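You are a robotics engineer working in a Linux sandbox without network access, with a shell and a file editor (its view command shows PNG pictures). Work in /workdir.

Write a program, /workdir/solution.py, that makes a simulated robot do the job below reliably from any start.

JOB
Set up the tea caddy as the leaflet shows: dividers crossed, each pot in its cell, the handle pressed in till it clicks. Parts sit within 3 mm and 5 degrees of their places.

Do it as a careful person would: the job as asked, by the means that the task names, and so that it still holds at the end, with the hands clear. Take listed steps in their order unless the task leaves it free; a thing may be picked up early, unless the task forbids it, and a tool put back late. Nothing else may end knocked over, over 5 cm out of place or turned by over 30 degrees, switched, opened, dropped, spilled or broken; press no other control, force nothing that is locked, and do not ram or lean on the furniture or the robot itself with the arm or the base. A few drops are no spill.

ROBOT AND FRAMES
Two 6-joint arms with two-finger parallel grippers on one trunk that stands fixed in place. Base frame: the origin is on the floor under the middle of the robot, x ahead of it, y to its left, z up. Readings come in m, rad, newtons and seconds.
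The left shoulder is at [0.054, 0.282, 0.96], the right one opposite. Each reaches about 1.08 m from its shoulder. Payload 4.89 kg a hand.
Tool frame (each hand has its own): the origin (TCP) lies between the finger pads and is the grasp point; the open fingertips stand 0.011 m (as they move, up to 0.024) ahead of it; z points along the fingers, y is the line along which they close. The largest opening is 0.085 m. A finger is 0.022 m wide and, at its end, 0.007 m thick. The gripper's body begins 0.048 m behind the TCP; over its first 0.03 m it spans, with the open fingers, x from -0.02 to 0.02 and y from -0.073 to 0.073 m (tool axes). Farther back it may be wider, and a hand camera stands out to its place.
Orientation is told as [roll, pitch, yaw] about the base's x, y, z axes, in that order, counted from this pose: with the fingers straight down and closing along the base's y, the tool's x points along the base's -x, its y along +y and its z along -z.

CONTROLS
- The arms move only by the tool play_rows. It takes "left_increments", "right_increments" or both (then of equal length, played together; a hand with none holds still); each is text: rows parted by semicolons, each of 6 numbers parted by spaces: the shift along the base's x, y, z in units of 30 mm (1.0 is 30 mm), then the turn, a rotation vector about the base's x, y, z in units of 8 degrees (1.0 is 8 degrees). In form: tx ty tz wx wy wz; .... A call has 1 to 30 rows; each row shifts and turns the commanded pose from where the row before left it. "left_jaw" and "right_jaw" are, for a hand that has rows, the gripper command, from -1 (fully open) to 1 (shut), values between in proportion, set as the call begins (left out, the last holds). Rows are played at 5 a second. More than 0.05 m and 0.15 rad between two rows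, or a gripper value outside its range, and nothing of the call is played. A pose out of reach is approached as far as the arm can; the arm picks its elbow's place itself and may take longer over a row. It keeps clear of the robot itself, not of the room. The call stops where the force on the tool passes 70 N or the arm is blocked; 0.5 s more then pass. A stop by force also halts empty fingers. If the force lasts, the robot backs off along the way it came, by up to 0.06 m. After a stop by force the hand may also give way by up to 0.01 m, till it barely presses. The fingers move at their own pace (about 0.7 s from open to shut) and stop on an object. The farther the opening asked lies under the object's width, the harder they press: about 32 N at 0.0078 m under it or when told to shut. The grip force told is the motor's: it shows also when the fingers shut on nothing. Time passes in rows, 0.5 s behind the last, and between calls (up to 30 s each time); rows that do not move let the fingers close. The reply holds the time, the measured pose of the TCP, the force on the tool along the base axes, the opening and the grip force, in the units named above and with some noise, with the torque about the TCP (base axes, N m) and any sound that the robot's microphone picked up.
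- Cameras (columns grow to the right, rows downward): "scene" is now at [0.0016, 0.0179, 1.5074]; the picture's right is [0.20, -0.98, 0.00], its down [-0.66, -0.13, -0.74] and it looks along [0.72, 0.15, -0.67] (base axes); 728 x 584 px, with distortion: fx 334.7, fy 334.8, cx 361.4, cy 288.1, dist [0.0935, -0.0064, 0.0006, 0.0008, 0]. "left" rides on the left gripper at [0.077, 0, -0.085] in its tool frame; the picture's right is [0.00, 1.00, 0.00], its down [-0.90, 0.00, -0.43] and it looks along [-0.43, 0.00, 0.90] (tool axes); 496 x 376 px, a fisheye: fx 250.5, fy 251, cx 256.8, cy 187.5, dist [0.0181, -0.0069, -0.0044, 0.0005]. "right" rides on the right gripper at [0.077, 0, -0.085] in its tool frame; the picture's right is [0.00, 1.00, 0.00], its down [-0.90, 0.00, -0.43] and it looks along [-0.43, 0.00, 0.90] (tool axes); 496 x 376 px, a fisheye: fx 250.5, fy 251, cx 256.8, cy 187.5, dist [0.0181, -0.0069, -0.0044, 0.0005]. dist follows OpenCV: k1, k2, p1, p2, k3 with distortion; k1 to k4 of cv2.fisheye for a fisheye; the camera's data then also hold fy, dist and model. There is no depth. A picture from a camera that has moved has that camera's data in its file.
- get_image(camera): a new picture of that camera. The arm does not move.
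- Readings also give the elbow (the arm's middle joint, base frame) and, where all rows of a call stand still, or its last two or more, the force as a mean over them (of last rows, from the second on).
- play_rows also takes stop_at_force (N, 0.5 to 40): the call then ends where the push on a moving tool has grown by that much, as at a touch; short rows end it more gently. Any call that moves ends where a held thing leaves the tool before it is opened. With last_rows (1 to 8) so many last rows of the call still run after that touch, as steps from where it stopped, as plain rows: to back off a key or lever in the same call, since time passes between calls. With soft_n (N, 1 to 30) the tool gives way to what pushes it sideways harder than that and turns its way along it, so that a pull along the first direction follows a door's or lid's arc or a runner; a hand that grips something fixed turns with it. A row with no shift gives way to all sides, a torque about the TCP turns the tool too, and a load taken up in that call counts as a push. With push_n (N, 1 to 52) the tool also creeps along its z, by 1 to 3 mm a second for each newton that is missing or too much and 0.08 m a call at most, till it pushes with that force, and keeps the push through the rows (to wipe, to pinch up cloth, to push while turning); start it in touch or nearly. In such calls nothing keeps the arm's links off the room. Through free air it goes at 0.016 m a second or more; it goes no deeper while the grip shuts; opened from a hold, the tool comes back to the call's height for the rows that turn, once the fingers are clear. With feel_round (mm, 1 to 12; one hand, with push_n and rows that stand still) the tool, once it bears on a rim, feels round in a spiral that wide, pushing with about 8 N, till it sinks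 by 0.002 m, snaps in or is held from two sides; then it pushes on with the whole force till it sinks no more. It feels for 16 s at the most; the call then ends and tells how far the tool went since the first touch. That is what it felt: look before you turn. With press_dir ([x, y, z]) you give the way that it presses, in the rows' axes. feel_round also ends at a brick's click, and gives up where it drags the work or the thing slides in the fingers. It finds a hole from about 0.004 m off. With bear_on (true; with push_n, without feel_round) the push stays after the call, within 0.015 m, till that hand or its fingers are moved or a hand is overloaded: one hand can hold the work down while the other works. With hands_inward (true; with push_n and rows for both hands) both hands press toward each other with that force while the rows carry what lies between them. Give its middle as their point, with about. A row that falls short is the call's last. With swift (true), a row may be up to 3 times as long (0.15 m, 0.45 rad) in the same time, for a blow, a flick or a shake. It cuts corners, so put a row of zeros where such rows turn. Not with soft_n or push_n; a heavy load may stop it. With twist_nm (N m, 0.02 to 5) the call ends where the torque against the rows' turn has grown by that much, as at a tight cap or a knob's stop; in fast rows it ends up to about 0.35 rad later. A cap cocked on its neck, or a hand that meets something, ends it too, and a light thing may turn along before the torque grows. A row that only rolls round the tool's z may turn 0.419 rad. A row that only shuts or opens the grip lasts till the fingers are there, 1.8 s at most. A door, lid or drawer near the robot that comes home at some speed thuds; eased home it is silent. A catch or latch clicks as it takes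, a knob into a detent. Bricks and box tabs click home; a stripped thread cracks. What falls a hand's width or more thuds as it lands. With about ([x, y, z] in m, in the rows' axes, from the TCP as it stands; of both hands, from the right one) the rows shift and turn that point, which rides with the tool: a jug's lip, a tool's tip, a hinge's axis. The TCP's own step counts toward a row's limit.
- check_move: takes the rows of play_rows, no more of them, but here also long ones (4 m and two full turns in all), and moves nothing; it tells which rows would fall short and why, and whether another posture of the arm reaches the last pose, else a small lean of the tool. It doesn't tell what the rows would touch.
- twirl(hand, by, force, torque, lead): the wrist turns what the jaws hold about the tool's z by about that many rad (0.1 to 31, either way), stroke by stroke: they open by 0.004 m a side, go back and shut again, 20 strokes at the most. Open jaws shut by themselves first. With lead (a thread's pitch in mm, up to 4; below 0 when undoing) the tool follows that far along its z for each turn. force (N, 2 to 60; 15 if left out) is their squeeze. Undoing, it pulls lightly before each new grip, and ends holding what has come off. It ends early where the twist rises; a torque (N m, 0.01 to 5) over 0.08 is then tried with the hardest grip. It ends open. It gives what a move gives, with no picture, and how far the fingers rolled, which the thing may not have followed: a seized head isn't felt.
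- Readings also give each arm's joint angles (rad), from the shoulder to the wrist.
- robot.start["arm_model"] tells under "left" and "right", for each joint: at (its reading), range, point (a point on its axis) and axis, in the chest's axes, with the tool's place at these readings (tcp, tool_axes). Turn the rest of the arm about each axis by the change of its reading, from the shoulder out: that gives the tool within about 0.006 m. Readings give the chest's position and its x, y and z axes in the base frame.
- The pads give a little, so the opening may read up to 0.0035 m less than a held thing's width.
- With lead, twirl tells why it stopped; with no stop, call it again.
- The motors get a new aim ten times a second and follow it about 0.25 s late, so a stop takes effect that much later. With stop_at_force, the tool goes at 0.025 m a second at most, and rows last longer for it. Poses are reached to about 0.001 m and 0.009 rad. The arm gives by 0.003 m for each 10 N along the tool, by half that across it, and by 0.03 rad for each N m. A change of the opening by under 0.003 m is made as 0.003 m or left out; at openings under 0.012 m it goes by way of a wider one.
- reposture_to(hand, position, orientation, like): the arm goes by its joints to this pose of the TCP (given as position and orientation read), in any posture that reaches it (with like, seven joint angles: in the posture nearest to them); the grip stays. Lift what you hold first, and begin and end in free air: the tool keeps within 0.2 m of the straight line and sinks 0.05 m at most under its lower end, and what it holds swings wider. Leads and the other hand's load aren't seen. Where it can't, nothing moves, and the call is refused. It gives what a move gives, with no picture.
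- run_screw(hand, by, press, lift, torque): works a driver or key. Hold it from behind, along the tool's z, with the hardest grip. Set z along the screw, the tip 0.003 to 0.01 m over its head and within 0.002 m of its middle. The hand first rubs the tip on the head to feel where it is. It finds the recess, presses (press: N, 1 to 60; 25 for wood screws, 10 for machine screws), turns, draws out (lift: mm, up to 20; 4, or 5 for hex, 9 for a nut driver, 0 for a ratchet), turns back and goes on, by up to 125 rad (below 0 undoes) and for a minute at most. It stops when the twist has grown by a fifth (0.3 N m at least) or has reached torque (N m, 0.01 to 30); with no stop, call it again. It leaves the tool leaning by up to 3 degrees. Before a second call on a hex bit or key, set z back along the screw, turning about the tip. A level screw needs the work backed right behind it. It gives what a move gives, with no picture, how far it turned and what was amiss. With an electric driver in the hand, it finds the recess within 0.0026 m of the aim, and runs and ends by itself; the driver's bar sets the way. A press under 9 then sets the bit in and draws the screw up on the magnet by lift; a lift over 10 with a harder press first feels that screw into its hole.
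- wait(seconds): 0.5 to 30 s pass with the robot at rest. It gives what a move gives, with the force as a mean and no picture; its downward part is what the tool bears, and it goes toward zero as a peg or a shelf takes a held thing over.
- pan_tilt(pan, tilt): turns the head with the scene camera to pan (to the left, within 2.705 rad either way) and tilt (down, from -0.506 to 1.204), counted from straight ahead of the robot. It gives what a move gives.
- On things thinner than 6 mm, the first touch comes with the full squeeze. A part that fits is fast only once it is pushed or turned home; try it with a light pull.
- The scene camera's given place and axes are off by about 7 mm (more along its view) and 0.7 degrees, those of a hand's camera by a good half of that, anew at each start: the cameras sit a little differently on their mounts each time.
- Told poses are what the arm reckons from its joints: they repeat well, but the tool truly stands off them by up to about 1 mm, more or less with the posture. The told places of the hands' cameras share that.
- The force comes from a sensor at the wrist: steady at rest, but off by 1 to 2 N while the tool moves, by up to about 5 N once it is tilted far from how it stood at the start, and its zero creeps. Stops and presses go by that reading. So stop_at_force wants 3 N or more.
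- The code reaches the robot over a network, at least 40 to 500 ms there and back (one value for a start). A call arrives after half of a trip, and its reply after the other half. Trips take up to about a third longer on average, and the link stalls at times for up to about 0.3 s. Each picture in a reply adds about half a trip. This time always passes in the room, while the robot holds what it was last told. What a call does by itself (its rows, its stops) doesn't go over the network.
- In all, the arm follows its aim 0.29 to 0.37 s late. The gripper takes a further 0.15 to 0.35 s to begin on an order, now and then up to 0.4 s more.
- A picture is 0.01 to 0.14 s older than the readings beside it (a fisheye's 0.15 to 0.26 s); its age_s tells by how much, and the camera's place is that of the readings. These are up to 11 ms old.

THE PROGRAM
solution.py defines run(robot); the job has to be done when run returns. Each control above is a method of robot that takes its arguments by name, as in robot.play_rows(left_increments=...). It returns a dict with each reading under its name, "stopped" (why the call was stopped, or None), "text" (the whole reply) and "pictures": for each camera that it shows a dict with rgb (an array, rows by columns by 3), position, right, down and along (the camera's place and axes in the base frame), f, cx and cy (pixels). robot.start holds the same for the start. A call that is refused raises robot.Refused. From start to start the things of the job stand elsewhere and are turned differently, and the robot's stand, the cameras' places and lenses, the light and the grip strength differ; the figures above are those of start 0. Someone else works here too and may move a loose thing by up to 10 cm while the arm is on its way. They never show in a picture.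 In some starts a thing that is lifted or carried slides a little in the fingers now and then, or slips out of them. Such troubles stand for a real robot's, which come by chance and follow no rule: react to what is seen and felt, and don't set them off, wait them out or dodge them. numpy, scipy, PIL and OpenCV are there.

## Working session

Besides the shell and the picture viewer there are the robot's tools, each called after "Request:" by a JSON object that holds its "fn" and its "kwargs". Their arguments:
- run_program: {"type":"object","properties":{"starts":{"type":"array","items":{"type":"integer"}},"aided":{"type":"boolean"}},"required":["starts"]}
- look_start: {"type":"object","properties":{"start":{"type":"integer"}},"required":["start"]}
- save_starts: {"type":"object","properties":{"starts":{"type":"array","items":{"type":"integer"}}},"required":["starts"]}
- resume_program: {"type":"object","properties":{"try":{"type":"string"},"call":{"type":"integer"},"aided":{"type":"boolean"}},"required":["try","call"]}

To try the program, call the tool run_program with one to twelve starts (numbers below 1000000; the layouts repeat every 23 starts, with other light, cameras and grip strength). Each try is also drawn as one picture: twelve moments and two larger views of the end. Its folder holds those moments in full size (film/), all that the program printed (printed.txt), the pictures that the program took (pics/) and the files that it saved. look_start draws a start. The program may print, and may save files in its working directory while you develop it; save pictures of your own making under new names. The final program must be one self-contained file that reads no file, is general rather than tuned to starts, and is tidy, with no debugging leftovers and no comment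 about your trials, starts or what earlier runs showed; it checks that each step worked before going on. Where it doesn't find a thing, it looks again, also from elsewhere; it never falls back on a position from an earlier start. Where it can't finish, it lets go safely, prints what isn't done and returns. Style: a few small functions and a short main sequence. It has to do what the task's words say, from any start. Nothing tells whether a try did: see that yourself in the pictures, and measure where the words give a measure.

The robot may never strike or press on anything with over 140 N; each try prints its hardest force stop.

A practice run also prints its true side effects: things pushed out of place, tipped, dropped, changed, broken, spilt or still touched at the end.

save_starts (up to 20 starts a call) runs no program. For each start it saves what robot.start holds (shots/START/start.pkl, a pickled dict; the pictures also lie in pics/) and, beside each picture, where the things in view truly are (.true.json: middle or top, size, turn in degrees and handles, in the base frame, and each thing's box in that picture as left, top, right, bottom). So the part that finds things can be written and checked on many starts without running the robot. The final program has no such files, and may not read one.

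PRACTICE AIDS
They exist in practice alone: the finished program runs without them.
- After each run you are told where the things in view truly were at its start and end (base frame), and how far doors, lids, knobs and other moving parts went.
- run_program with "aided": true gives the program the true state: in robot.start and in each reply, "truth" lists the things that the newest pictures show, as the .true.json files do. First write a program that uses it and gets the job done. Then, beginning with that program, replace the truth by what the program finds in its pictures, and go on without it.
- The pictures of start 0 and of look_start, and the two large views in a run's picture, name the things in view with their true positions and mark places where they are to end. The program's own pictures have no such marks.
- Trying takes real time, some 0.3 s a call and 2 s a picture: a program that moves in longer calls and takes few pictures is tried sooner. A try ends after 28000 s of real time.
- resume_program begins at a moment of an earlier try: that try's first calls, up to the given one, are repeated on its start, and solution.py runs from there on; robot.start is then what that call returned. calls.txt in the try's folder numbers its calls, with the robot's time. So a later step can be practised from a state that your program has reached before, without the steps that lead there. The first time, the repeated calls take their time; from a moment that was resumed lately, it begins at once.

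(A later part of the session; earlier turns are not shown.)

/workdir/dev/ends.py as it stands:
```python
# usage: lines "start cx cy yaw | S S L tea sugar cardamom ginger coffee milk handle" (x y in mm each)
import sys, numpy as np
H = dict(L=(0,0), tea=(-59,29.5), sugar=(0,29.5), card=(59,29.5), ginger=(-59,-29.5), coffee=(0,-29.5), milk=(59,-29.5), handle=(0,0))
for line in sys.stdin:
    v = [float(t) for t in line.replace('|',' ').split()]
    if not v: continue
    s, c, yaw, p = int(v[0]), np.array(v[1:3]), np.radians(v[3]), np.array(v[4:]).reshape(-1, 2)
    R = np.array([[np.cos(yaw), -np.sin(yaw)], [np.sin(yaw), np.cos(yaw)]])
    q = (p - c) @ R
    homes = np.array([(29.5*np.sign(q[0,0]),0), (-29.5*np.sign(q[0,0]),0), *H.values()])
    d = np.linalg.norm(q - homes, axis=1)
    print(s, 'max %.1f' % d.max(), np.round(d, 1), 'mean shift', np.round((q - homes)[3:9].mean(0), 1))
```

View /workdir/view/ends_035.png

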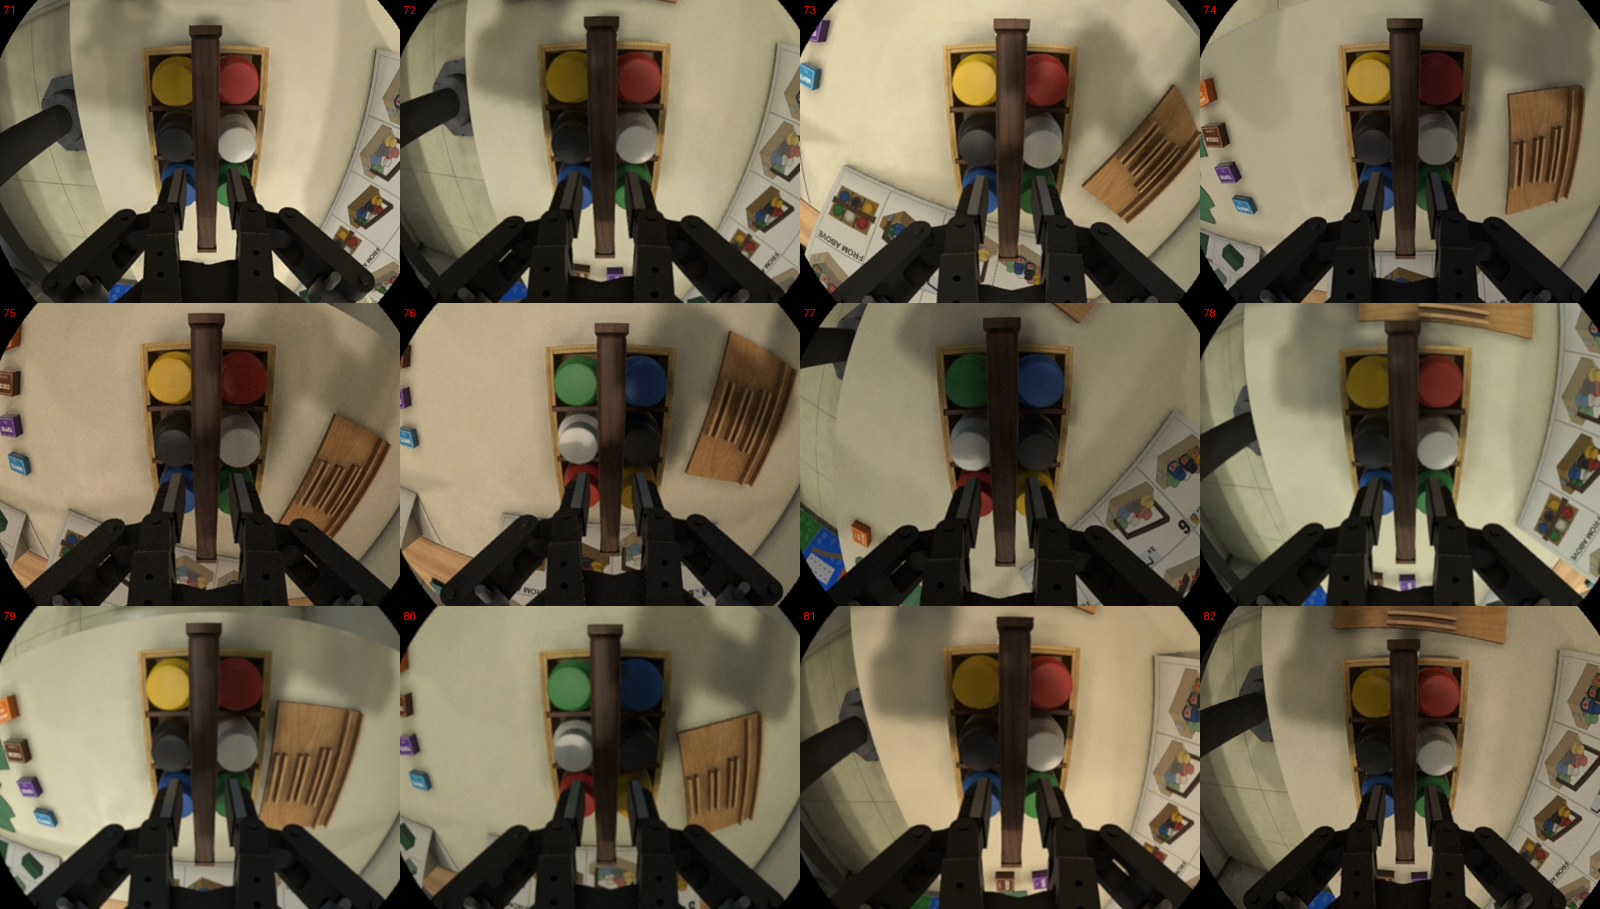

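Request:
{"fn": "run_program", "kwargs": {"starts": [83,84,85,86,87,88,89,90,91,92,93,94]}}

```text
start 83: the program ran to its end; ended at 420 s after 188 calls; force stops 0; side effects: none; picture: runs/036_start83/film.png
truly, at the start (base frame, m): tea caddy middle [0.724, 0.129, 0.766], turned 137.0 degrees; short divider middle [0.776, 0.357, 0.769], turned 5.0 degrees; short divider middle [0.779, 0.322, 0.769], turned 5.0 degrees; long divider middle [0.772, 0.392, 0.769], turned 5.0 degrees; tea pot middle [0.801, -0.097, 0.777], turned -31.0 degrees; sugar pot middle [0.917, 0.224, 0.777], turned 100.0 degrees; cardamom pot middle [0.651, -0.078, 0.777], turned 43.0 degrees; ginger pot middle [0.998, -0.134, 0.777], turned -14.0 degrees; coffee pot middle [0.93, 0.116, 0.777], turned 77.0 degrees; milk powder pot middle [0.906, 0.009, 0.777], turned -120.0 degrees; caddy handle middle [0.768, 0.432, 0.804], turned 5.0 degrees; chai carton middle [0.655, -0.205, 0.751], turned -86.0 degrees; divider rack middle [0.773, 0.381, 0.75], turned -85.0 degrees; cocoa carton middle [0.733, -0.201, 0.75], turned -95.0 degrees; toffee carton middle [0.811, -0.205, 0.75], turned -87.0 degrees; green mailer left inner wall middle [0.732, -0.299, 0.741], turned to -0.0 degrees (shut 90.0, open 0.0)
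truly, at the end (base frame, m): tea caddy middle [0.724, 0.129, 0.766], turned 137.0 degrees; short divider middle [0.702, 0.149, 0.771], turned 47.0 degrees; short divider middle [0.745, 0.108, 0.771], turned 47.0 degrees; long divider middle [0.724, 0.129, 0.771], turned -43.0 degrees; tea pot middle [0.746, 0.067, 0.787], turned -21.0 degrees; sugar pot middle [0.705, 0.107, 0.787], turned 90.0 degrees; cardamom pot middle [0.661, 0.148, 0.787], turned 63.0 degrees; ginger pot middle [0.787, 0.109, 0.787], turned 53.0 degrees; coffee pot middle [0.743, 0.15, 0.787], turned 88.0 degrees; milk powder pot middle [0.701, 0.19, 0.787], turned -89.0 degrees; caddy handle middle [0.724, 0.129, 0.814], turned -44.0 degrees; green mailer left front ear middle [0.653, -0.373, 0.741], turned to -0.0 degrees (shut 90.0, open 0.0); chai carton middle [0.655, -0.205, 0.751], turned -86.0 degrees; green mailer front wall middle [0.652, -0.48, 0.741], turned to 0.0 degrees (shut 90.0, open 0.0)
truly, parts that move: green mailer left inner wall turns from 90 (shut) to 0 (open) degrees: -0 at the start, -0 to -0 on the way, -0 at the end; green mailer left front ear turns from 90 (shut) to 0 (open) degrees: -0 at the start, -0 to -0 on the way, -0 at the end; green mailer front wall turns from 90 (shut) to 0 (open) degrees: 0 at the start, 0 to 0 on the way, 0 at the end; green mailer left wall top turns from 90 (shut) to 0 (open) degrees: -0 at the start, -0 to -0 on the way, -0 at the end; green mailer left lid wing turns from 90 (shut) to 0 (open) degrees: 0 at the start, 0 to 0 on the way, 0 at the end; green mailer left back ear turns from 90 (shut) to 0 (open) degrees: 0 at the start, 0 to 0 on the way, 0 at the end

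start 84: the program ran to its end; ended at 393 s after 178 calls; force stops 0; side effects: none; picture: runs/036_start84/film.png
truly, at the start (base frame, m): tea caddy middle [0.786, 0.085, 0.766], turned -5.0 degrees; short divider middle [0.765, 0.308, 0.769], turned -6.0 degrees; short divider middle [0.761, 0.273, 0.769], turned -6.0 degrees; long divider middle [0.769, 0.343, 0.769], turned -6.0 degrees; tea pot middle [0.8, -0.043, 0.777], turned 93.0 degrees; sugar pot middle [0.977, 0.073, 0.777], turned 55.0 degrees; cardamom pot middle [0.716, -0.159, 0.777], turned -52.0 degrees; ginger pot middle [0.704, -0.064, 0.777], turned -70.0 degrees; coffee pot middle [0.904, -0.056, 0.777], turned -55.0 degrees; milk powder pot middle [0.969, 0.202, 0.777], turned -32.0 degrees; caddy handle middle [0.774, 0.382, 0.804], turned -6.0 degrees; chai carton middle [0.705, -0.255, 0.751], turned -86.0 degrees; divider rack middle [0.768, 0.332, 0.75], turned -96.0 degrees; cocoa carton middle [0.783, -0.251, 0.75], turned -95.0 degrees; green mailer left front ear middle [0.703, -0.423, 0.741], turned to -0.0 degrees (shut 90.0, open 0.0); green mailer left inner wall middle [0.782, -0.349, 0.741], turned to -0.0 degrees (shut 90.0, open 0.0)
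truly, at the end (base frame, m): tea caddy middle [0.786, 0.084, 0.766], turned -5.0 degrees; short divider middle [0.816, 0.081, 0.771], turned -95.0 degrees; short divider middle [0.757, 0.086, 0.771], turned -95.0 degrees; long divider middle [0.786, 0.084, 0.771], turned -5.0 degrees; tea pot middle [0.73, 0.118, 0.787], turned 100.0 degrees; sugar pot middle [0.788, 0.113, 0.787], turned 53.0 degrees; cardamom pot middle [0.848, 0.108, 0.787], turned -36.0 degrees; ginger pot middle [0.725, 0.059, 0.787], turned -93.0 degrees; coffee pot middle [0.783, 0.054, 0.787], turned 0.0 degrees; milk powder pot middle [0.843, 0.049, 0.787], turned -71.0 degrees; caddy handle middle [0.786, 0.084, 0.814], turned -5.0 degrees; green mailer left front ear middle [0.703, -0.423, 0.741], turned to -0.0 degrees (shut 90.0, open 0.0); chai carton middle [0.705, -0.255, 0.751], turned -86.0 degrees; green mailer front wall middle [0.702, -0.53, 0.741], turned to 0.0 degrees (shut 90.0, open 0.0); divider rack middle [0.768, 0.33, 0.75], turned -96.0 degrees
truly, parts that move: green mailer left front ear turns from 90 (shut) to 0 (open) degrees: -0 at the start, -0 to -0 on the way, -0 at the end; green mailer left inner wall turns from 90 (shut) to 0 (open) degrees: -0 at the start, -0 to -0 on the way, -0 at the end; green mailer front wall turns from 90 (shut) to 0 (open) degrees: 0 at the start, 0 to 0 on the way, 0 at the end; green mailer left wall top turns from 90 (shut) to 0 (open) degrees: -0 at the start, -0 to -0 on the way, -0 at the end

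start 85: the program ran to its end; ended at 787 s after 307 calls; force stops 0; side effects: none; picture: runs/036_start85/film.png
truly, at the start (base frame, m): tea caddy middle [0.828, 0.098, 0.766], turned -11.0 degrees; short divider middle [0.794, 0.305, 0.769], turned 21.0 degrees; short divider middle [0.807, 0.273, 0.769], turned 21.0 degrees; long divider middle [0.782, 0.338, 0.769], turned 21.0 degrees; tea pot middle [0.65, -0.109, 0.777], turned 82.0 degrees; sugar pot middle [0.658, 0.0, 0.777], turned -29.0 degrees; cardamom pot middle [0.857, -0.047, 0.777], turned 160.0 degrees; ginger pot middle [0.769, -0.108, 0.777], turned 98.0 degrees; coffee pot middle [0.948, -0.141, 0.777], turned 115.0 degrees; milk powder pot middle [0.849, -0.129, 0.777], turned -93.0 degrees; caddy handle middle [0.767, 0.375, 0.804], turned 21.0 degrees; chai carton middle [0.705, -0.255, 0.751], turned -86.0 degrees; cocoa carton middle [0.783, -0.251, 0.75], turned -95.0 degrees; divider rack middle [0.786, 0.328, 0.75], turned -69.0 degrees; green mailer left inner wall middle [0.782, -0.349, 0.741], turned to -0.0 degrees (shut 90.0, open 0.0); green mailer left front ear middle [0.703, -0.423, 0.741], turned to -0.0 degrees (shut 90.0, open 0.0)
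truly, at the end (base frame, m): tea caddy middle [0.828, 0.098, 0.766], turned -11.0 degrees; short divider middle [0.857, 0.091, 0.771], turned -101.0 degrees; short divider middle [0.799, 0.102, 0.771], turned -101.0 degrees; long divider middle [0.829, 0.097, 0.771], turned -11.0 degrees; tea pot middle [0.775, 0.137, 0.787], turned 96.0 degrees; sugar pot middle [0.835, 0.125, 0.787], turned -20.0 degrees; cardamom pot middle [0.892, 0.115, 0.787], turned 177.0 degrees; ginger pot middle [0.765, 0.079, 0.787], turned 77.0 degrees; coffee pot middle [0.82, 0.068, 0.787], turned 143.0 degrees; milk powder pot middle [0.879, 0.057, 0.787], turned -44.0 degrees; caddy handle middle [0.828, 0.098, 0.814], turned -11.0 degrees; green mailer left front ear middle [0.703, -0.423, 0.741], turned to -0.0 degrees (shut 90.0, open 0.0); green mailer front wall middle [0.702, -0.53, 0.741], turned to 0.0 degrees (shut 90.0, open 0.0); chai carton middle [0.705, -0.255, 0.751], turned -86.0 degrees
truly, parts that move: green mailer left inner wall turns from 90 (shut) to 0 (open) degrees: -0 at the start, -0 to -0 on the way, -0 at the end; green mailer left front ear turns from 90 (shut) to 0 (open) degrees: -0 at the start, -0 to -0 on the way, -0 at the end; green mailer front wall turns from 90 (shut) to 0 (open) degrees: 0 at the start, 0 to 0 on the way, 0 at the end; green mailer left wall top turns from 90 (shut) to 0 (open) degrees: -0 at the start, -0 to -0 on the way, -0 at the end
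Trying again: the sugar pot slipped out.
Trying again: the sugar pot is not between the fingers.
Trying again: no place for the sugar pot was in reach.
Trying again: the coffee pot slipped out.

start 86: the program ran to its end; ended at 413 s after 176 calls; force stops 0; side effects: none; picture: runs/036_start86/film.png
truly, at the start (base frame, m): tea caddy middle [0.82, 0.096, 0.766], turned -95.0 degrees; short divider middle [0.776, 0.303, 0.769], turned -13.0 degrees; short divider middle [0.768, 0.269, 0.769], turned -13.0 degrees; long divider middle [0.784, 0.338, 0.769], turned -13.0 degrees; tea pot middle [0.752, -0.149, 0.777], turned 70.0 degrees; sugar pot middle [0.973, -0.013, 0.777], turned 108.0 degrees; cardamom pot middle [0.859, -0.074, 0.777], turned 163.0 degrees; ginger pot middle [0.688, 0.075, 0.777], turned 18.0 degrees; coffee pot middle [0.869, -0.181, 0.777], turned -8.0 degrees; milk powder pot middle [0.962, 0.188, 0.777], turned 160.0 degrees; caddy handle middle [0.793, 0.376, 0.804], turned -13.0 degrees; divider rack middle [0.781, 0.327, 0.75], turned -103.0 degrees; chai carton middle [0.705, -0.255, 0.751], turned -86.0 degrees; cocoa carton middle [0.783, -0.251, 0.75], turned -95.0 degrees; green mailer left inner wall middle [0.782, -0.349, 0.741], turned to -0.0 degrees (shut 90.0, open 0.0); green mailer left wall top middle [0.782, -0.38, 0.741], turned to -0.0 degrees (shut 90.0, open 0.0)
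truly, at the end (base frame, m): tea caddy middle [0.82, 0.096, 0.766], turned -95.0 degrees; short divider middle [0.817, 0.066, 0.771], turned -5.0 degrees; short divider middle [0.823, 0.125, 0.771], turned -5.0 degrees; long divider middle [0.82, 0.096, 0.771], turned -95.0 degrees; tea pot middle [0.855, 0.151, 0.787], turned 45.0 degrees; sugar pot middle [0.849, 0.093, 0.787], turned 100.0 degrees; cardamom pot middle [0.844, 0.034, 0.787], turned 169.0 degrees; ginger pot middle [0.797, 0.156, 0.787], turned -19.0 degrees; coffee pot middle [0.789, 0.098, 0.787], turned -12.0 degrees; milk powder pot middle [0.785, 0.039, 0.787], turned 149.0 degrees; caddy handle middle [0.82, 0.096, 0.814], turned -95.0 degrees; green mailer left front ear middle [0.703, -0.423, 0.741], turned to -0.0 degrees (shut 90.0, open 0.0); green mailer front wall middle [0.702, -0.53, 0.741], turned to 0.0 degrees (shut 90.0, open 0.0)
truly, parts that move: green mailer left inner wall turns from 90 (shut) to 0 (open) degrees: -0 at the start, -0 to -0 on the way, -0 at the end; green mailer left wall top turns from 90 (shut) to 0 (open) degrees: -0 at the start, -0 to -0 on the way, -0 at the end; green mailer left front ear turns from 90 (shut) to 0 (open) degrees: -0 at the start, -0 to -0 on the way, -0 at the end; green mailer front wall turns from 90 (shut) to 0 (open) degrees: 0 at the start, 0 to 0 on the way, 0 at the end

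start 87: the program ran to its end; ended at 432 s after 192 calls; force stops 0; side effects: none; picture: runs/036_start87/film.png
truly, at the start (base frame, m): tea caddy middle [0.864, 0.23, 0.766], turned 85.0 degrees; short divider middle [0.812, 0.412, 0.769], turned 0.0 degrees; short divider middle [0.812, 0.377, 0.769], turned 0.0 degrees; long divider middle [0.812, 0.447, 0.769], turned 0.0 degrees; tea pot middle [0.783, 0.027, 0.777], turned -179.0 degrees; sugar pot middle [0.965, 0.027, 0.777], turned -113.0 degrees; cardamom pot middle [0.686, -0.007, 0.777], turned 146.0 degrees; ginger pot middle [0.698, 0.285, 0.777], turned 75.0 degrees; coffee pot middle [0.884, 0.044, 0.777], turned -94.0 degrees; milk powder pot middle [0.703, 0.184, 0.777], turned 125.0 degrees; caddy handle middle [0.813, 0.487, 0.804], turned 0.0 degrees; chai carton middle [0.705, -0.155, 0.751], turned -86.0 degrees; cocoa carton middle [0.783, -0.151, 0.75], turned -95.0 degrees; green mailer left inner wall middle [0.782, -0.249, 0.741], turned to -0.0 degrees (shut 90.0, open 0.0); green mailer left front ear middle [0.703, -0.323, 0.741], turned to -0.0 degrees (shut 90.0, open 0.0); green mailer left wall top middle [0.782, -0.28, 0.741], turned to -0.0 degrees (shut 90.0, open 0.0)
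truly, at the end (base frame, m): tea caddy middle [0.864, 0.23, 0.766], turned 85.0 degrees; short divider middle [0.866, 0.259, 0.771], turned -5.0 degrees; short divider middle [0.861, 0.2, 0.771], turned -5.0 degrees; long divider middle [0.864, 0.229, 0.771], turned 85.0 degrees; tea pot middle [0.829, 0.173, 0.787], turned 155.0 degrees; sugar pot middle [0.834, 0.232, 0.787], turned -76.0 degrees; cardamom pot middle [0.84, 0.292, 0.787], turned 174.0 degrees; ginger pot middle [0.888, 0.169, 0.787], turned 28.0 degrees; coffee pot middle [0.893, 0.227, 0.787], turned -35.0 degrees; milk powder pot middle [0.899, 0.286, 0.787], turned 130.0 degrees; caddy handle middle [0.864, 0.23, 0.814], turned 85.0 degrees; green mailer left front ear middle [0.703, -0.323, 0.741], turned to -0.0 degrees (shut 90.0, open 0.0); green mailer front wall middle [0.702, -0.43, 0.741], turned to 0.0 degrees (shut 90.0, open 0.0); chai carton middle [0.705, -0.155, 0.751], turned -86.0 degrees; green mailer right front ear middle [0.703, -0.538, 0.741], turned to -0.0 degrees (shut 90.0, open 0.0)
truly, parts that move: green mailer left inner wall turns from 90 (shut) to 0 (open) degrees: -0 at the start, -0 to -0 on the way, -0 at the end; green mailer left front ear turns from 90 (shut) to 0 (open) degrees: -0 at the start, -0 to -0 on the way, -0 at the end; green mailer left wall top turns from 90 (shut) to 0 (open) degrees: -0 at the start, -0 to -0 on the way, -0 at the end; green mailer front wall turns from 90 (shut) to 0 (open) degrees: 0 at the start, 0 to 0 on the way, 0 at the end; green mailer right front ear turns from 90 (shut) to 0 (open) degrees: -0 at the start, -0 to -0 on the way, -0 at the end
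Trying again: the sugar pot slipped out.

start 88: the program ran to its end; ended at 529 s after 215 calls; force stops 0; side effects: none; picture: runs/036_start88/film.png
truly, at the start (base frame, m): tea caddy middle [0.755, 0.094, 0.766], turned -88.0 degrees; short divider middle [0.858, 0.298, 0.769], turned -2.0 degrees; short divider middle [0.857, 0.263, 0.769], turned -2.0 degrees; long divider middle [0.86, 0.333, 0.769], turned -2.0 degrees; tea pot middle [0.74, -0.074, 0.777], turned -87.0 degrees; sugar pot middle [0.623, 0.103, 0.777], turned 96.0 degrees; cardamom pot middle [0.931, 0.103, 0.777], turned -7.0 degrees; ginger pot middle [0.663, -0.103, 0.777], turned 119.0 degrees; coffee pot middle [0.824, -0.158, 0.777], turned -78.0 degrees; milk powder pot middle [0.631, 0.015, 0.777], turned -49.0 degrees; caddy handle middle [0.861, 0.373, 0.804], turned -2.0 degrees; chai carton middle [0.655, -0.255, 0.751], turned -86.0 degrees; divider rack middle [0.859, 0.322, 0.75], turned -92.0 degrees; cocoa carton middle [0.733, -0.251, 0.75], turned -95.0 degrees; green mailer left inner wall middle [0.732, -0.349, 0.741], turned to -0.0 degrees (shut 90.0, open 0.0); toffee carton middle [0.811, -0.255, 0.75], turned -87.0 degrees
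truly, at the end (base frame, m): tea caddy middle [0.756, 0.094, 0.766], turned -88.0 degrees; short divider middle [0.757, 0.065, 0.771], turned 2.0 degrees; short divider middle [0.755, 0.124, 0.771], turned 2.0 degrees; long divider middle [0.755, 0.095, 0.771], turned -88.0 degrees; tea pot middle [0.784, 0.154, 0.787], turned -39.0 degrees; sugar pot middle [0.786, 0.094, 0.787], turned 70.0 degrees; cardamom pot middle [0.787, 0.036, 0.787], turned -35.0 degrees; ginger pot middle [0.724, 0.152, 0.787], turned 110.0 degrees; coffee pot middle [0.726, 0.093, 0.787], turned -64.0 degrees; milk powder pot middle [0.728, 0.034, 0.787], turned -80.0 degrees; caddy handle middle [0.756, 0.094, 0.814], turned -88.0 degrees; chai carton middle [0.655, -0.255, 0.751], turned -86.0 degrees; green mailer left front ear middle [0.653, -0.423, 0.741], turned to -0.0 degrees (shut 90.0, open 0.0); green mailer front wall middle [0.652, -0.53, 0.741], turned to 0.0 degrees (shut 90.0, open 0.0); green mailer left inner wall middle [0.732, -0.349, 0.741], turned to -0.0 degrees (shut 90.0, open 0.0); green mailer left wall top middle [0.732, -0.38, 0.741], turned to -0.0 degrees (shut 90.0, open 0.0)
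truly, parts that move: green mailer left inner wall turns from 90 (shut) to 0 (open) degrees: -0 at the start, -0 to -0 on the way, -0 at the end; green mailer left front ear turns from 90 (shut) to 0 (open) degrees: -0 at the start, -0 to -0 on the way, -0 at the end; green mailer front wall turns from 90 (shut) to 0 (open) degrees: 0 at the start, 0 to 0 on the way, 0 at the end; green mailer left wall top turns from 90 (shut) to 0 (open) degrees: -0 at the start, -0 to -0 on the way, -0 at the end
Trying again: the long divider slipped out.

start 89: the program ran to its end; ended at 557 s after 245 calls; force stops 0; side effects: none; picture: runs/036_start89/film.png
truly, at the start (base frame, m): tea caddy middle [0.83, 0.09, 0.766], turned -90.0 degrees; short divider middle [0.882, 0.302, 0.769], turned -14.0 degrees; short divider middle [0.873, 0.268, 0.769], turned -14.0 degrees; long divider middle [0.89, 0.336, 0.769], turned -14.0 degrees; tea pot middle [0.685, -0.053, 0.777], turned 87.0 degrees; sugar pot middle [0.841, -0.093, 0.777], turned 107.0 degrees; cardamom pot middle [0.761, -0.081, 0.777], turned -62.0 degrees; ginger pot middle [0.68, 0.065, 0.777], turned 100.0 degrees; coffee pot middle [0.987, -0.029, 0.777], turned 11.0 degrees; milk powder pot middle [0.689, 0.19, 0.777], turned -39.0 degrees; caddy handle middle [0.899, 0.375, 0.804], turned -14.0 degrees; chai carton middle [0.705, -0.255, 0.751], turned -86.0 degrees; cocoa carton middle [0.783, -0.251, 0.75], turned -95.0 degrees; green mailer left inner wall middle [0.782, -0.349, 0.741], turned to -0.0 degrees (shut 90.0, open 0.0)
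truly, at the end (base frame, m): tea caddy middle [0.83, 0.09, 0.766], turned -90.0 degrees; short divider middle [0.829, 0.06, 0.771], turned 0.0 degrees; short divider middle [0.83, 0.119, 0.771], turned -180.0 degrees; long divider middle [0.83, 0.089, 0.771], turned -90.0 degrees; tea pot middle [0.86, 0.149, 0.787], turned 65.0 degrees; sugar pot middle [0.86, 0.089, 0.787], turned 110.0 degrees; cardamom pot middle [0.86, 0.031, 0.787], turned -49.0 degrees; ginger pot middle [0.801, 0.149, 0.787], turned 75.0 degrees; coffee pot middle [0.801, 0.089, 0.787], turned -20.0 degrees; milk powder pot middle [0.8, 0.03, 0.787], turned -39.0 degrees; caddy handle middle [0.83, 0.09, 0.814], turned -90.0 degrees; chai carton middle [0.705, -0.255, 0.751], turned -86.0 degrees; green mailer left front ear middle [0.703, -0.423, 0.741], turned to -0.0 degrees (shut 90.0, open 0.0)
truly, parts that move: green mailer left inner wall turns from 90 (shut) to 0 (open) degrees: -0 at the start, -0 to -0 on the way, -0 at the end; green mailer left front ear turns from 90 (shut) to 0 (open) degrees: -0 at the start, -0 to -0 on the way, -0 at the end
Trying again: the first short divider slipped out.

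start 90: the program ran to its end; ended at 405 s after 172 calls; force stops 0; side effects: none; picture: runs/036_start90/film.png
truly, at the start (base frame, m): tea caddy middle [0.731, 0.186, 0.766], turned 10.0 degrees; short divider middle [0.802, 0.379, 0.769], turned -27.0 degrees; short divider middle [0.786, 0.348, 0.769], turned -27.0 degrees; long divider middle [0.818, 0.41, 0.769], turned -27.0 degrees; tea pot middle [0.901, 0.224, 0.777], turned -175.0 degrees; sugar pot middle [0.911, 0.033, 0.777], turned -32.0 degrees; cardamom pot middle [0.621, -0.044, 0.777], turned 156.0 degrees; ginger pot middle [0.822, -0.022, 0.777], turned 162.0 degrees; coffee pot middle [0.646, 0.048, 0.777], turned 138.0 degrees; milk powder pot middle [0.738, 0.046, 0.777], turned 46.0 degrees; caddy handle middle [0.836, 0.446, 0.804], turned -27.0 degrees; chai carton middle [0.655, -0.155, 0.751], turned -86.0 degrees; divider rack middle [0.813, 0.4, 0.75], turned -117.0 degrees; cocoa carton middle [0.733, -0.151, 0.75], turned -95.0 degrees; toffee carton middle [0.811, -0.155, 0.75], turned -87.0 degrees; green mailer left inner wall middle [0.732, -0.249, 0.741], turned to -0.0 degrees (shut 90.0, open 0.0)
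truly, at the end (base frame, m): tea caddy middle [0.731, 0.186, 0.766], turned 10.0 degrees; short divider middle [0.76, 0.191, 0.771], turned -80.0 degrees; short divider middle [0.702, 0.181, 0.771], turned -80.0 degrees; long divider middle [0.732, 0.186, 0.771], turned 10.0 degrees; tea pot middle [0.667, 0.206, 0.787], turned 176.0 degrees; sugar pot middle [0.726, 0.215, 0.787], turned -17.0 degrees; cardamom pot middle [0.785, 0.226, 0.787], turned 179.0 degrees; ginger pot middle [0.679, 0.146, 0.787], turned 155.0 degrees; coffee pot middle [0.736, 0.157, 0.787], turned 129.0 degrees; milk powder pot middle [0.794, 0.167, 0.787], turned 37.0 degrees; caddy handle middle [0.731, 0.186, 0.814], turned 10.0 degrees; green mailer left front ear middle [0.653, -0.323, 0.741], turned to -0.0 degrees (shut 90.0, open 0.0); chai carton middle [0.655, -0.155, 0.751], turned -86.0 degrees; green mailer front wall middle [0.652, -0.43, 0.741], turned to 0.0 degrees (shut 90.0, open 0.0); green mailer left wall top middle [0.732, -0.28, 0.741], turned to -0.0 degrees (shut 90.0, open 0.0); green mailer left inner wall middle [0.732, -0.249, 0.741], turned to -0.0 degrees (shut 90.0, open 0.0)
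truly, parts that move: green mailer left inner wall turns from 90 (shut) to 0 (open) degrees: -0 at the start, -0 to -0 on the way, -0 at the end; green mailer left front ear turns from 90 (shut) to 0 (open) degrees: -0 at the start, -0 to -0 on the way, -0 at the end; green mailer front wall turns from 90 (shut) to 0 (open) degrees: 0 at the start, 0 to 0 on the way, 0 at the end; green mailer left wall top turns from 90 (shut) to 0 (open) degrees: -0 at the start, -0 to -0 on the way, -0 at the end

start 91: the program ran to its end; ended at 613 s after 235 calls; force stops 0; side effects: none; picture: runs/036_start91/film.png
truly, at the start (base frame, m): tea caddy middle [0.922, 0.139, 0.766], turned -91.0 degrees; short divider middle [0.788, 0.338, 0.769], turned -18.0 degrees; short divider middle [0.777, 0.305, 0.769], turned -18.0 degrees; long divider middle [0.799, 0.371, 0.769], turned -18.0 degrees; tea pot middle [0.803, 0.134, 0.777], turned -70.0 degrees; sugar pot middle [0.911, -0.117, 0.777], turned 23.0 degrees; cardamom pot middle [0.92, -0.016, 0.777], turned 83.0 degrees; ginger pot middle [0.692, 0.164, 0.777], turned -97.0 degrees; coffee pot middle [0.785, 0.039, 0.777], turned -51.0 degrees; milk powder pot middle [1.001, -0.083, 0.777], turned -20.0 degrees; caddy handle middle [0.811, 0.409, 0.804], turned -18.0 degrees; divider rack middle [0.795, 0.361, 0.75], turned -108.0 degrees; chai carton middle [0.705, -0.205, 0.751], turned -86.0 degrees; cocoa carton middle [0.783, -0.201, 0.75], turned -95.0 degrees; green mailer left front ear middle [0.703, -0.373, 0.741], turned to -0.0 degrees (shut 90.0, open 0.0); green mailer left inner wall middle [0.782, -0.299, 0.741], turned to -0.0 degrees (shut 90.0, open 0.0)
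truly, at the end (base frame, m): tea caddy middle [0.922, 0.139, 0.766], turned -91.0 degrees; short divider middle [0.922, 0.11, 0.771], turned 179.0 degrees; short divider middle [0.922, 0.168, 0.771], turned 0.0 degrees; long divider middle [0.922, 0.139, 0.771], turned -91.0 degrees; tea pot middle [0.952, 0.197, 0.787], turned -106.0 degrees; sugar pot middle [0.952, 0.139, 0.787], turned 22.0 degrees; cardamom pot middle [0.951, 0.08, 0.787], turned 95.0 degrees; ginger pot middle [0.894, 0.197, 0.787], turned -127.0 degrees; coffee pot middle [0.893, 0.139, 0.787], turned -82.0 degrees; milk powder pot middle [0.89, 0.08, 0.787], turned -3.0 degrees; caddy handle middle [0.922, 0.139, 0.814], turned -90.0 degrees; green mailer left front ear middle [0.703, -0.373, 0.741], turned to -0.0 degrees (shut 90.0, open 0.0); chai carton middle [0.705, -0.205, 0.751], turned -86.0 degrees; green mailer front wall middle [0.702, -0.48, 0.741], turned to 0.0 degrees (shut 90.0, open 0.0)
truly, parts that move: green mailer left front ear turns from 90 (shut) to 0 (open) degrees: -0 at the start, -0 to -0 on the way, -0 at the end; green mailer left inner wall turns from 90 (shut) to 0 (open) degrees: -0 at the start, -0 to -0 on the way, -0 at the end; green mailer front wall turns from 90 (shut) to 0 (open) degrees: 0 at the start, 0 to 0 on the way, 0 at the end
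Trying again: the second short divider slipped out.

start 92: the program ran to its end; ended at 481 s after 177 calls; force stops 0; side effects: none; picture: runs/036_start92/film.png
truly, at the start (base frame, m): tea caddy middle [0.783, 0.134, 0.766], turned -5.0 degrees; short divider middle [0.871, 0.331, 0.769], turned -14.0 degrees; short divider middle [0.862, 0.297, 0.769], turned -14.0 degrees; long divider middle [0.879, 0.365, 0.769], turned -14.0 degrees; tea pot middle [0.712, -0.079, 0.777], turned -19.0 degrees; sugar pot middle [0.972, 0.01, 0.777], turned -180.0 degrees; cardamom pot middle [0.795, -0.121, 0.777], turned 156.0 degrees; ginger pot middle [0.922, -0.114, 0.777], turned -26.0 degrees; coffee pot middle [0.961, 0.147, 0.777], turned 96.0 degrees; milk powder pot middle [0.85, -0.03, 0.777], turned -80.0 degrees; caddy handle middle [0.889, 0.404, 0.804], turned -14.0 degrees; chai carton middle [0.705, -0.205, 0.751], turned -86.0 degrees; cocoa carton middle [0.783, -0.201, 0.75], turned -95.0 degrees; green mailer left front ear middle [0.703, -0.373, 0.741], turned to -0.0 degrees (shut 90.0, open 0.0); green mailer left inner wall middle [0.782, -0.299, 0.741], turned to -0.0 degrees (shut 90.0, open 0.0); green mailer left wall top middle [0.782, -0.33, 0.741], turned to -0.0 degrees (shut 90.0, open 0.0)
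truly, at the end (base frame, m): tea caddy middle [0.783, 0.135, 0.766], turned -5.0 degrees; short divider middle [0.813, 0.133, 0.771], turned -95.0 degrees; short divider middle [0.754, 0.139, 0.771], turned -95.0 degrees; long divider middle [0.783, 0.136, 0.771], turned -5.0 degrees; tea pot middle [0.728, 0.17, 0.787], turned 8.0 degrees; sugar pot middle [0.786, 0.165, 0.787], turned -165.0 degrees; cardamom pot middle [0.846, 0.159, 0.787], turned -177.0 degrees; ginger pot middle [0.722, 0.111, 0.787], turned 28.0 degrees; coffee pot middle [0.78, 0.106, 0.787], turned 130.0 degrees; milk powder pot middle [0.839, 0.1, 0.787], turned -101.0 degrees; caddy handle middle [0.783, 0.135, 0.814], turned -5.0 degrees; green mailer left front ear middle [0.703, -0.373, 0.741], turned to -0.0 degrees (shut 90.0, open 0.0); chai carton middle [0.705, -0.205, 0.751], turned -86.0 degrees; green mailer front wall middle [0.702, -0.48, 0.741], turned to 0.0 degrees (shut 90.0, open 0.0); green mailer left wall top middle [0.782, -0.33, 0.741], turned to -0.0 degrees (shut 90.0, open 0.0); green mailer left outer wall middle [0.782, -0.363, 0.741], turned to -0.0 degrees (shut 90.0, open 0.0)
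truly, parts that move: green mailer left front ear turns from 90 (shut) to 0 (open) degrees: -0 at the start, -0 to -0 on the way, -0 at the end; green mailer left inner wall turns from 90 (shut) to 0 (open) degrees: -0 at the start, -0 to -0 on the way, -0 at the end; green mailer left wall top turns from 90 (shut) to 0 (open) degrees: -0 at the start, -0 to -0 on the way, -0 at the end; green mailer front wall turns from 90 (shut) to 0 (open) degrees: 0 at the start, 0 to 0 on the way, 0 at the end; green mailer left outer wall turns from 90 (shut) to 0 (open) degrees: -0 at the start, -0 to -0 on the way, -0 at the end

start 93: the program ran to its end; ended at 565 s after 240 calls; force stops 0; side effects: none; picture: runs/036_start93/film.png
truly, at the start (base frame, m): tea caddy middle [0.829, 0.141, 0.766], turned 9.0 degrees; short divider middle [0.798, 0.354, 0.769], turned -7.0 degrees; short divider middle [0.793, 0.319, 0.769], turned -7.0 degrees; long divider middle [0.802, 0.389, 0.769], turned -7.0 degrees; tea pot middle [0.619, -0.049, 0.777], turned -162.0 degrees; sugar pot middle [0.982, -0.077, 0.777], turned 112.0 degrees; cardamom pot middle [0.66, 0.182, 0.777], turned 71.0 degrees; ginger pot middle [0.66, 0.084, 0.777], turned 163.0 degrees; coffee pot middle [0.845, -0.092, 0.777], turned 67.0 degrees; milk powder pot middle [0.71, -0.041, 0.777], turned 144.0 degrees; caddy handle middle [0.806, 0.429, 0.804], turned -7.0 degrees; chai carton middle [0.655, -0.205, 0.751], turned -86.0 degrees; cocoa carton middle [0.733, -0.201, 0.75], turned -95.0 degrees; divider rack middle [0.8, 0.378, 0.75], turned -97.0 degrees; toffee carton middle [0.811, -0.205, 0.75], turned -87.0 degrees; green mailer left inner wall middle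 [0.732, -0.299, 0.741], turned to -0.0 degrees (shut 90.0, open 0.0)
truly, at the end (base frame, m): tea caddy middle [0.829, 0.142, 0.766], turned 9.0 degrees; short divider middle [0.858, 0.146, 0.771], turned -81.0 degrees; short divider middle [0.8, 0.137, 0.771], turned -81.0 degrees; long divider middle [0.829, 0.142, 0.771], turned 9.0 degrees; tea pot middle [0.767, 0.162, 0.787], turned -140.0 degrees; sugar pot middle [0.824, 0.171, 0.787], turned 130.0 degrees; cardamom pot middle [0.883, 0.18, 0.787], turned 69.0 degrees; ginger pot middle [0.775, 0.103, 0.787], turned 135.0 degrees; coffee pot middle [0.833, 0.112, 0.787], turned 60.0 degrees; milk powder pot middle [0.892, 0.122, 0.787], turned -132.0 degrees; caddy handle middle [0.829, 0.142, 0.814], turned 9.0 degrees; chai carton middle [0.655, -0.205, 0.751], turned -86.0 degrees; green mailer left front ear middle [0.653, -0.373, 0.741], turned to -0.0 degrees (shut 90.0, open 0.0); green mailer front wall middle [0.652, -0.48, 0.741], turned to 0.0 degrees (shut 90.0, open 0.0)
truly, parts that move: green mailer left inner wall turns from 90 (shut) to 0 (open) degrees: -0 at the start, -0 to -0 on the way, -0 at the end; green mailer left front ear turns from 90 (shut) to 0 (open) degrees: -0 at the start, -0 to -0 on the way, -0 at the end; green mailer front wall turns from 90 (shut) to 0 (open) degrees: 0 at the start, 0 to 0 on the way, 0 at the end; green mailer left lid wing turns from 90 (shut) to 0 (open) degrees: 0 at the start, 0 to 0 on the way, 0 at the end; green mailer left wall top turns from 90 (shut) to 0 (open) degrees: -0 at the start, -0 to -0 on the way, -0 at the end
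Trying again: the cardamom pot slipped out.
Trying again: the milk powder pot slipped out.

start 94: the program ran to its end; ended at 396 s after 176 calls; force stops 0; side effects: none; picture: runs/036_start94/film.png
truly, at the start (base frame, m): tea caddy middle [0.761, 0.149, 0.766], turned -90.0 degrees; short divider middle [0.755, 0.368, 0.769], turned 0.0 degrees; short divider middle [0.755, 0.333, 0.769], turned 0.0 degrees; long divider middle [0.755, 0.403, 0.769], turned 0.0 degrees; tea pot middle [0.884, -0.125, 0.777], turned 69.0 degrees; sugar pot middle [0.642, 0.226, 0.777], turned 26.0 degrees; cardamom pot middle [0.609, 0.107, 0.777], turned 119.0 degrees; ginger pot middle [0.612, -0.092, 0.777], turned 86.0 degrees; coffee pot middle [0.929, 0.122, 0.777], turned -159.0 degrees; milk powder pot middle [0.711, -0.014, 0.777], turned -79.0 degrees; caddy handle middle [0.755, 0.443, 0.804], turned 0.0 degrees; divider rack middle [0.755, 0.392, 0.75], turned -90.0 degrees; chai carton middle [0.655, -0.205, 0.751], turned -86.0 degrees; cocoa carton middle [0.733, -0.201, 0.75], turned -95.0 degrees; toffee carton middle [0.811, -0.205, 0.75], turned -87.0 degrees; green mailer left inner wall middle [0.732, -0.299, 0.741], turned to -0.0 degrees (shut 90.0, open 0.0)
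truly, at the end (base frame, m): tea caddy middle [0.761, 0.149, 0.766], turned -90.0 degrees; short divider middle [0.761, 0.119, 0.771], turned 0.0 degrees; short divider middle [0.761, 0.178, 0.771], turned 0.0 degrees; long divider middle [0.761, 0.148, 0.771], turned -90.0 degrees; tea pot middle [0.79, 0.207, 0.787], turned 62.0 degrees; sugar pot middle [0.791, 0.148, 0.787], turned -18.0 degrees; cardamom pot middle [0.79, 0.09, 0.787], turned 124.0 degrees; ginger pot middle [0.731, 0.208, 0.787], turned 73.0 degrees; coffee pot middle [0.732, 0.148, 0.787], turned 170.0 degrees; milk powder pot middle [0.731, 0.09, 0.787], turned -61.0 degrees; caddy handle middle [0.761, 0.149, 0.814], turned -90.0 degrees; green mailer left front ear middle [0.653, -0.373, 0.741], turned to -0.0 degrees (shut 90.0, open 0.0); chai carton middle [0.655, -0.205, 0.751], turned -86.0 degrees; divider rack middle [0.755, 0.39, 0.75], turned -90.0 degrees; green mailer front wall middle [0.652, -0.48, 0.741], turned to 0.0 degrees (shut 90.0, open 0.0); green mailer left inner wall middle [0.732, -0.299, 0.741], turned to -0.0 degrees (shut 90.0, open 0.0)
truly, parts that move: green mailer left inner wall turns from 90 (shut) to 0 (open) degrees: -0 at the start, -0 to -0 on the way, -0 at the end; green mailer left front ear turns from 90 (shut) to 0 (open) degrees: -0 at the start, -0 to -0 on the way, -0 at the end; green mailer front wall turns from 90 (shut) to 0 (open) degrees: 0 at the start, 0 to 0 on the way, 0 at the end; green mailer left wall top turns from 90 (shut) to 0 (open) degrees: -0 at the start, -0 to -0 on the way, -0 at the end
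```

```bash
cd /workdir && python dev/ends.py <<'E'
83 724 129 137  702 149 745 108 724 129  746 67 705 107 661 148 787 109 743 150 701 190 724 129
84 786 84 -5  816 81 757 86 786 84  730 118 788 113 848 108 725 59 783 54 843 49 786 84
85 828 98 -11  857 91 799 102 829 97  775 137 835 125 892 115 765 79 820 68 879 57 828 98
86 820 96 -95  817 66 823 125 820 96  855 151 849 93 844 34 797 156 789 98 785 39 820 96
87 864 230 85  866 259 861 200 864 229  829 173 834 232 840 292 888 169 893 227 899 286 864 230
88 756 94 -88  757 65 755 124 755 95  784 154 786 94 787 36 724 152 726 93 728 34 756 94
89 830 90 -90  829 60 830 119 830 89  860 149 860 89 860 31 801 149 801 89 800 30 830 90
90 731 186 10  760 191 702 181 732 186  667 206 726 215 785 226 679 146 736 157 794 167 731 186
91 922 139 -91  922 110 922 168 922 139  952 197 952 139 951 80 894 197 893 139 890 80 922 139
92 783 135 -5  813 133 754 139 783 136  728 170 786 165 846 159 722 111 780 106 839 100 783 135
93 829 142 9  858 146 800 137 829 142  767 162 824 171 883 180 775 103 833 112 892 122 829 142
94 761 149 -90  761 119 761 178 761 148  790 207 791 148 790 90 731 208 732 148 731 90 761 149
E
python - <<'E'
import glob
from PIL import Image, ImageDraw
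sheet = Image.new("RGB", (4*400, 3*303))
for i, s in enumerate(range(83, 95)):
    f = sorted(glob.glob(f"runs/036_start{s}/pics/*left*.png"))[-1]
    im = Image.open(f).convert("RGB").resize((400, 303))
    ImageDraw.Draw(im).text((4, 4), str(s), fill=(255, 0, 0))
    sheet.paste(im, (i % 4 * 400, i // 4 * 303))
sheet.save("view/ends_036.png")
E
cmp solution.py runs/036_start94/solution.py && cmp solution.py runs/035_start71/solution.py && echo "same file"
cat runs/03[56]_start*/printed.txt | sort | uniq -c; grep -l "slipped" runs/03[56]_start*/printed.txt | wc -l; cat runs/03[56]_start*/printed.txt | grep -c slipped
grep -n -E "open\(|np\.load|imread|pickle|truth|imwrite" solution.py
```

```text
83 max 1.4 [0.4 1.1 0.  1.  1.2 0.4 1.4 1.3 0.8 0. ] mean shift [-0.2  0.5]
84 max 0.9 [0.7 0.7 0.  0.6 0.7 0.7 0.8 0.7 0.9 0. ] mean shift [ 0.2 -0.5]
85 max 2.6 [1.4 1.6 1.4 1.4 2.4 0.8 1.4 2.6 1.5 0. ] mean shift [-0.1 -1.2]
86 max 1.8 [0.7 0.6 0.  1.3 0.6 0.7 1.8 1.7 0.9 0. ] mean shift [ 0.8 -0.1]
87 max 1.0 [0.7 0.7 1.  0.9 0.8 0.7 0.4 0.6 0.5 0. ] mean shift [-0.2  0.2]
88 max 1.4 [0.5 0.5 1.4 0.6 1.2 0.5 0.5 0.5 0.6 0. ] mean shift [ 0.2 -0.2]
89 max 1.1 [1.1 0.5 1.  0.5 1.1 0.5 0.5 1.1 1.1 0. ] mean shift [0.5 0.3]
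90 max 1.4 [0.1 0.1 1.  1.4 0.1 1.2 1.2 0.1 0.3 0. ] mean shift [0.2 0.1]
91 max 1.6 [0.7 0.7 0.  0.7 0.7 0.7 1.6 0.7 1.6 0. ] mean shift [0.3 0. ]
92 max 1.7 [0.8 1.5 1.  1.3 0.7 1.7 0.4 0.6 0.5 0. ] mean shift [0.5 0.2]
93 max 1.1 [0.6 0.4 0.  0.9 0.4 0.5 0.7 1.1 0.1 0. ] mean shift [-0.1 -0.3]
94 max 1.1 [0.5 0.5 1.  1.1 1.1 0.5 0.5 1.1 0.5 0. ] mean shift [ 0.5 -0.2]
same file
      1 Trying again: no place for the sugar pot was in reach.
      1 Trying again: the cardamom pot slipped out.
      1 Trying again: the coffee pot slipped out.
      2 Trying again: the first short divider slipped out.
      1 Trying again: the long divider slipped out.
      2 Trying again: the milk powder pot slipped out.
      3 Trying again: the second short divider slipped out.
      1 Trying again: the sugar pot is not between the fingers.
      2 Trying again: the sugar pot slipped out.
      1 Trying again: the tea pot slipped out.
10
13
```

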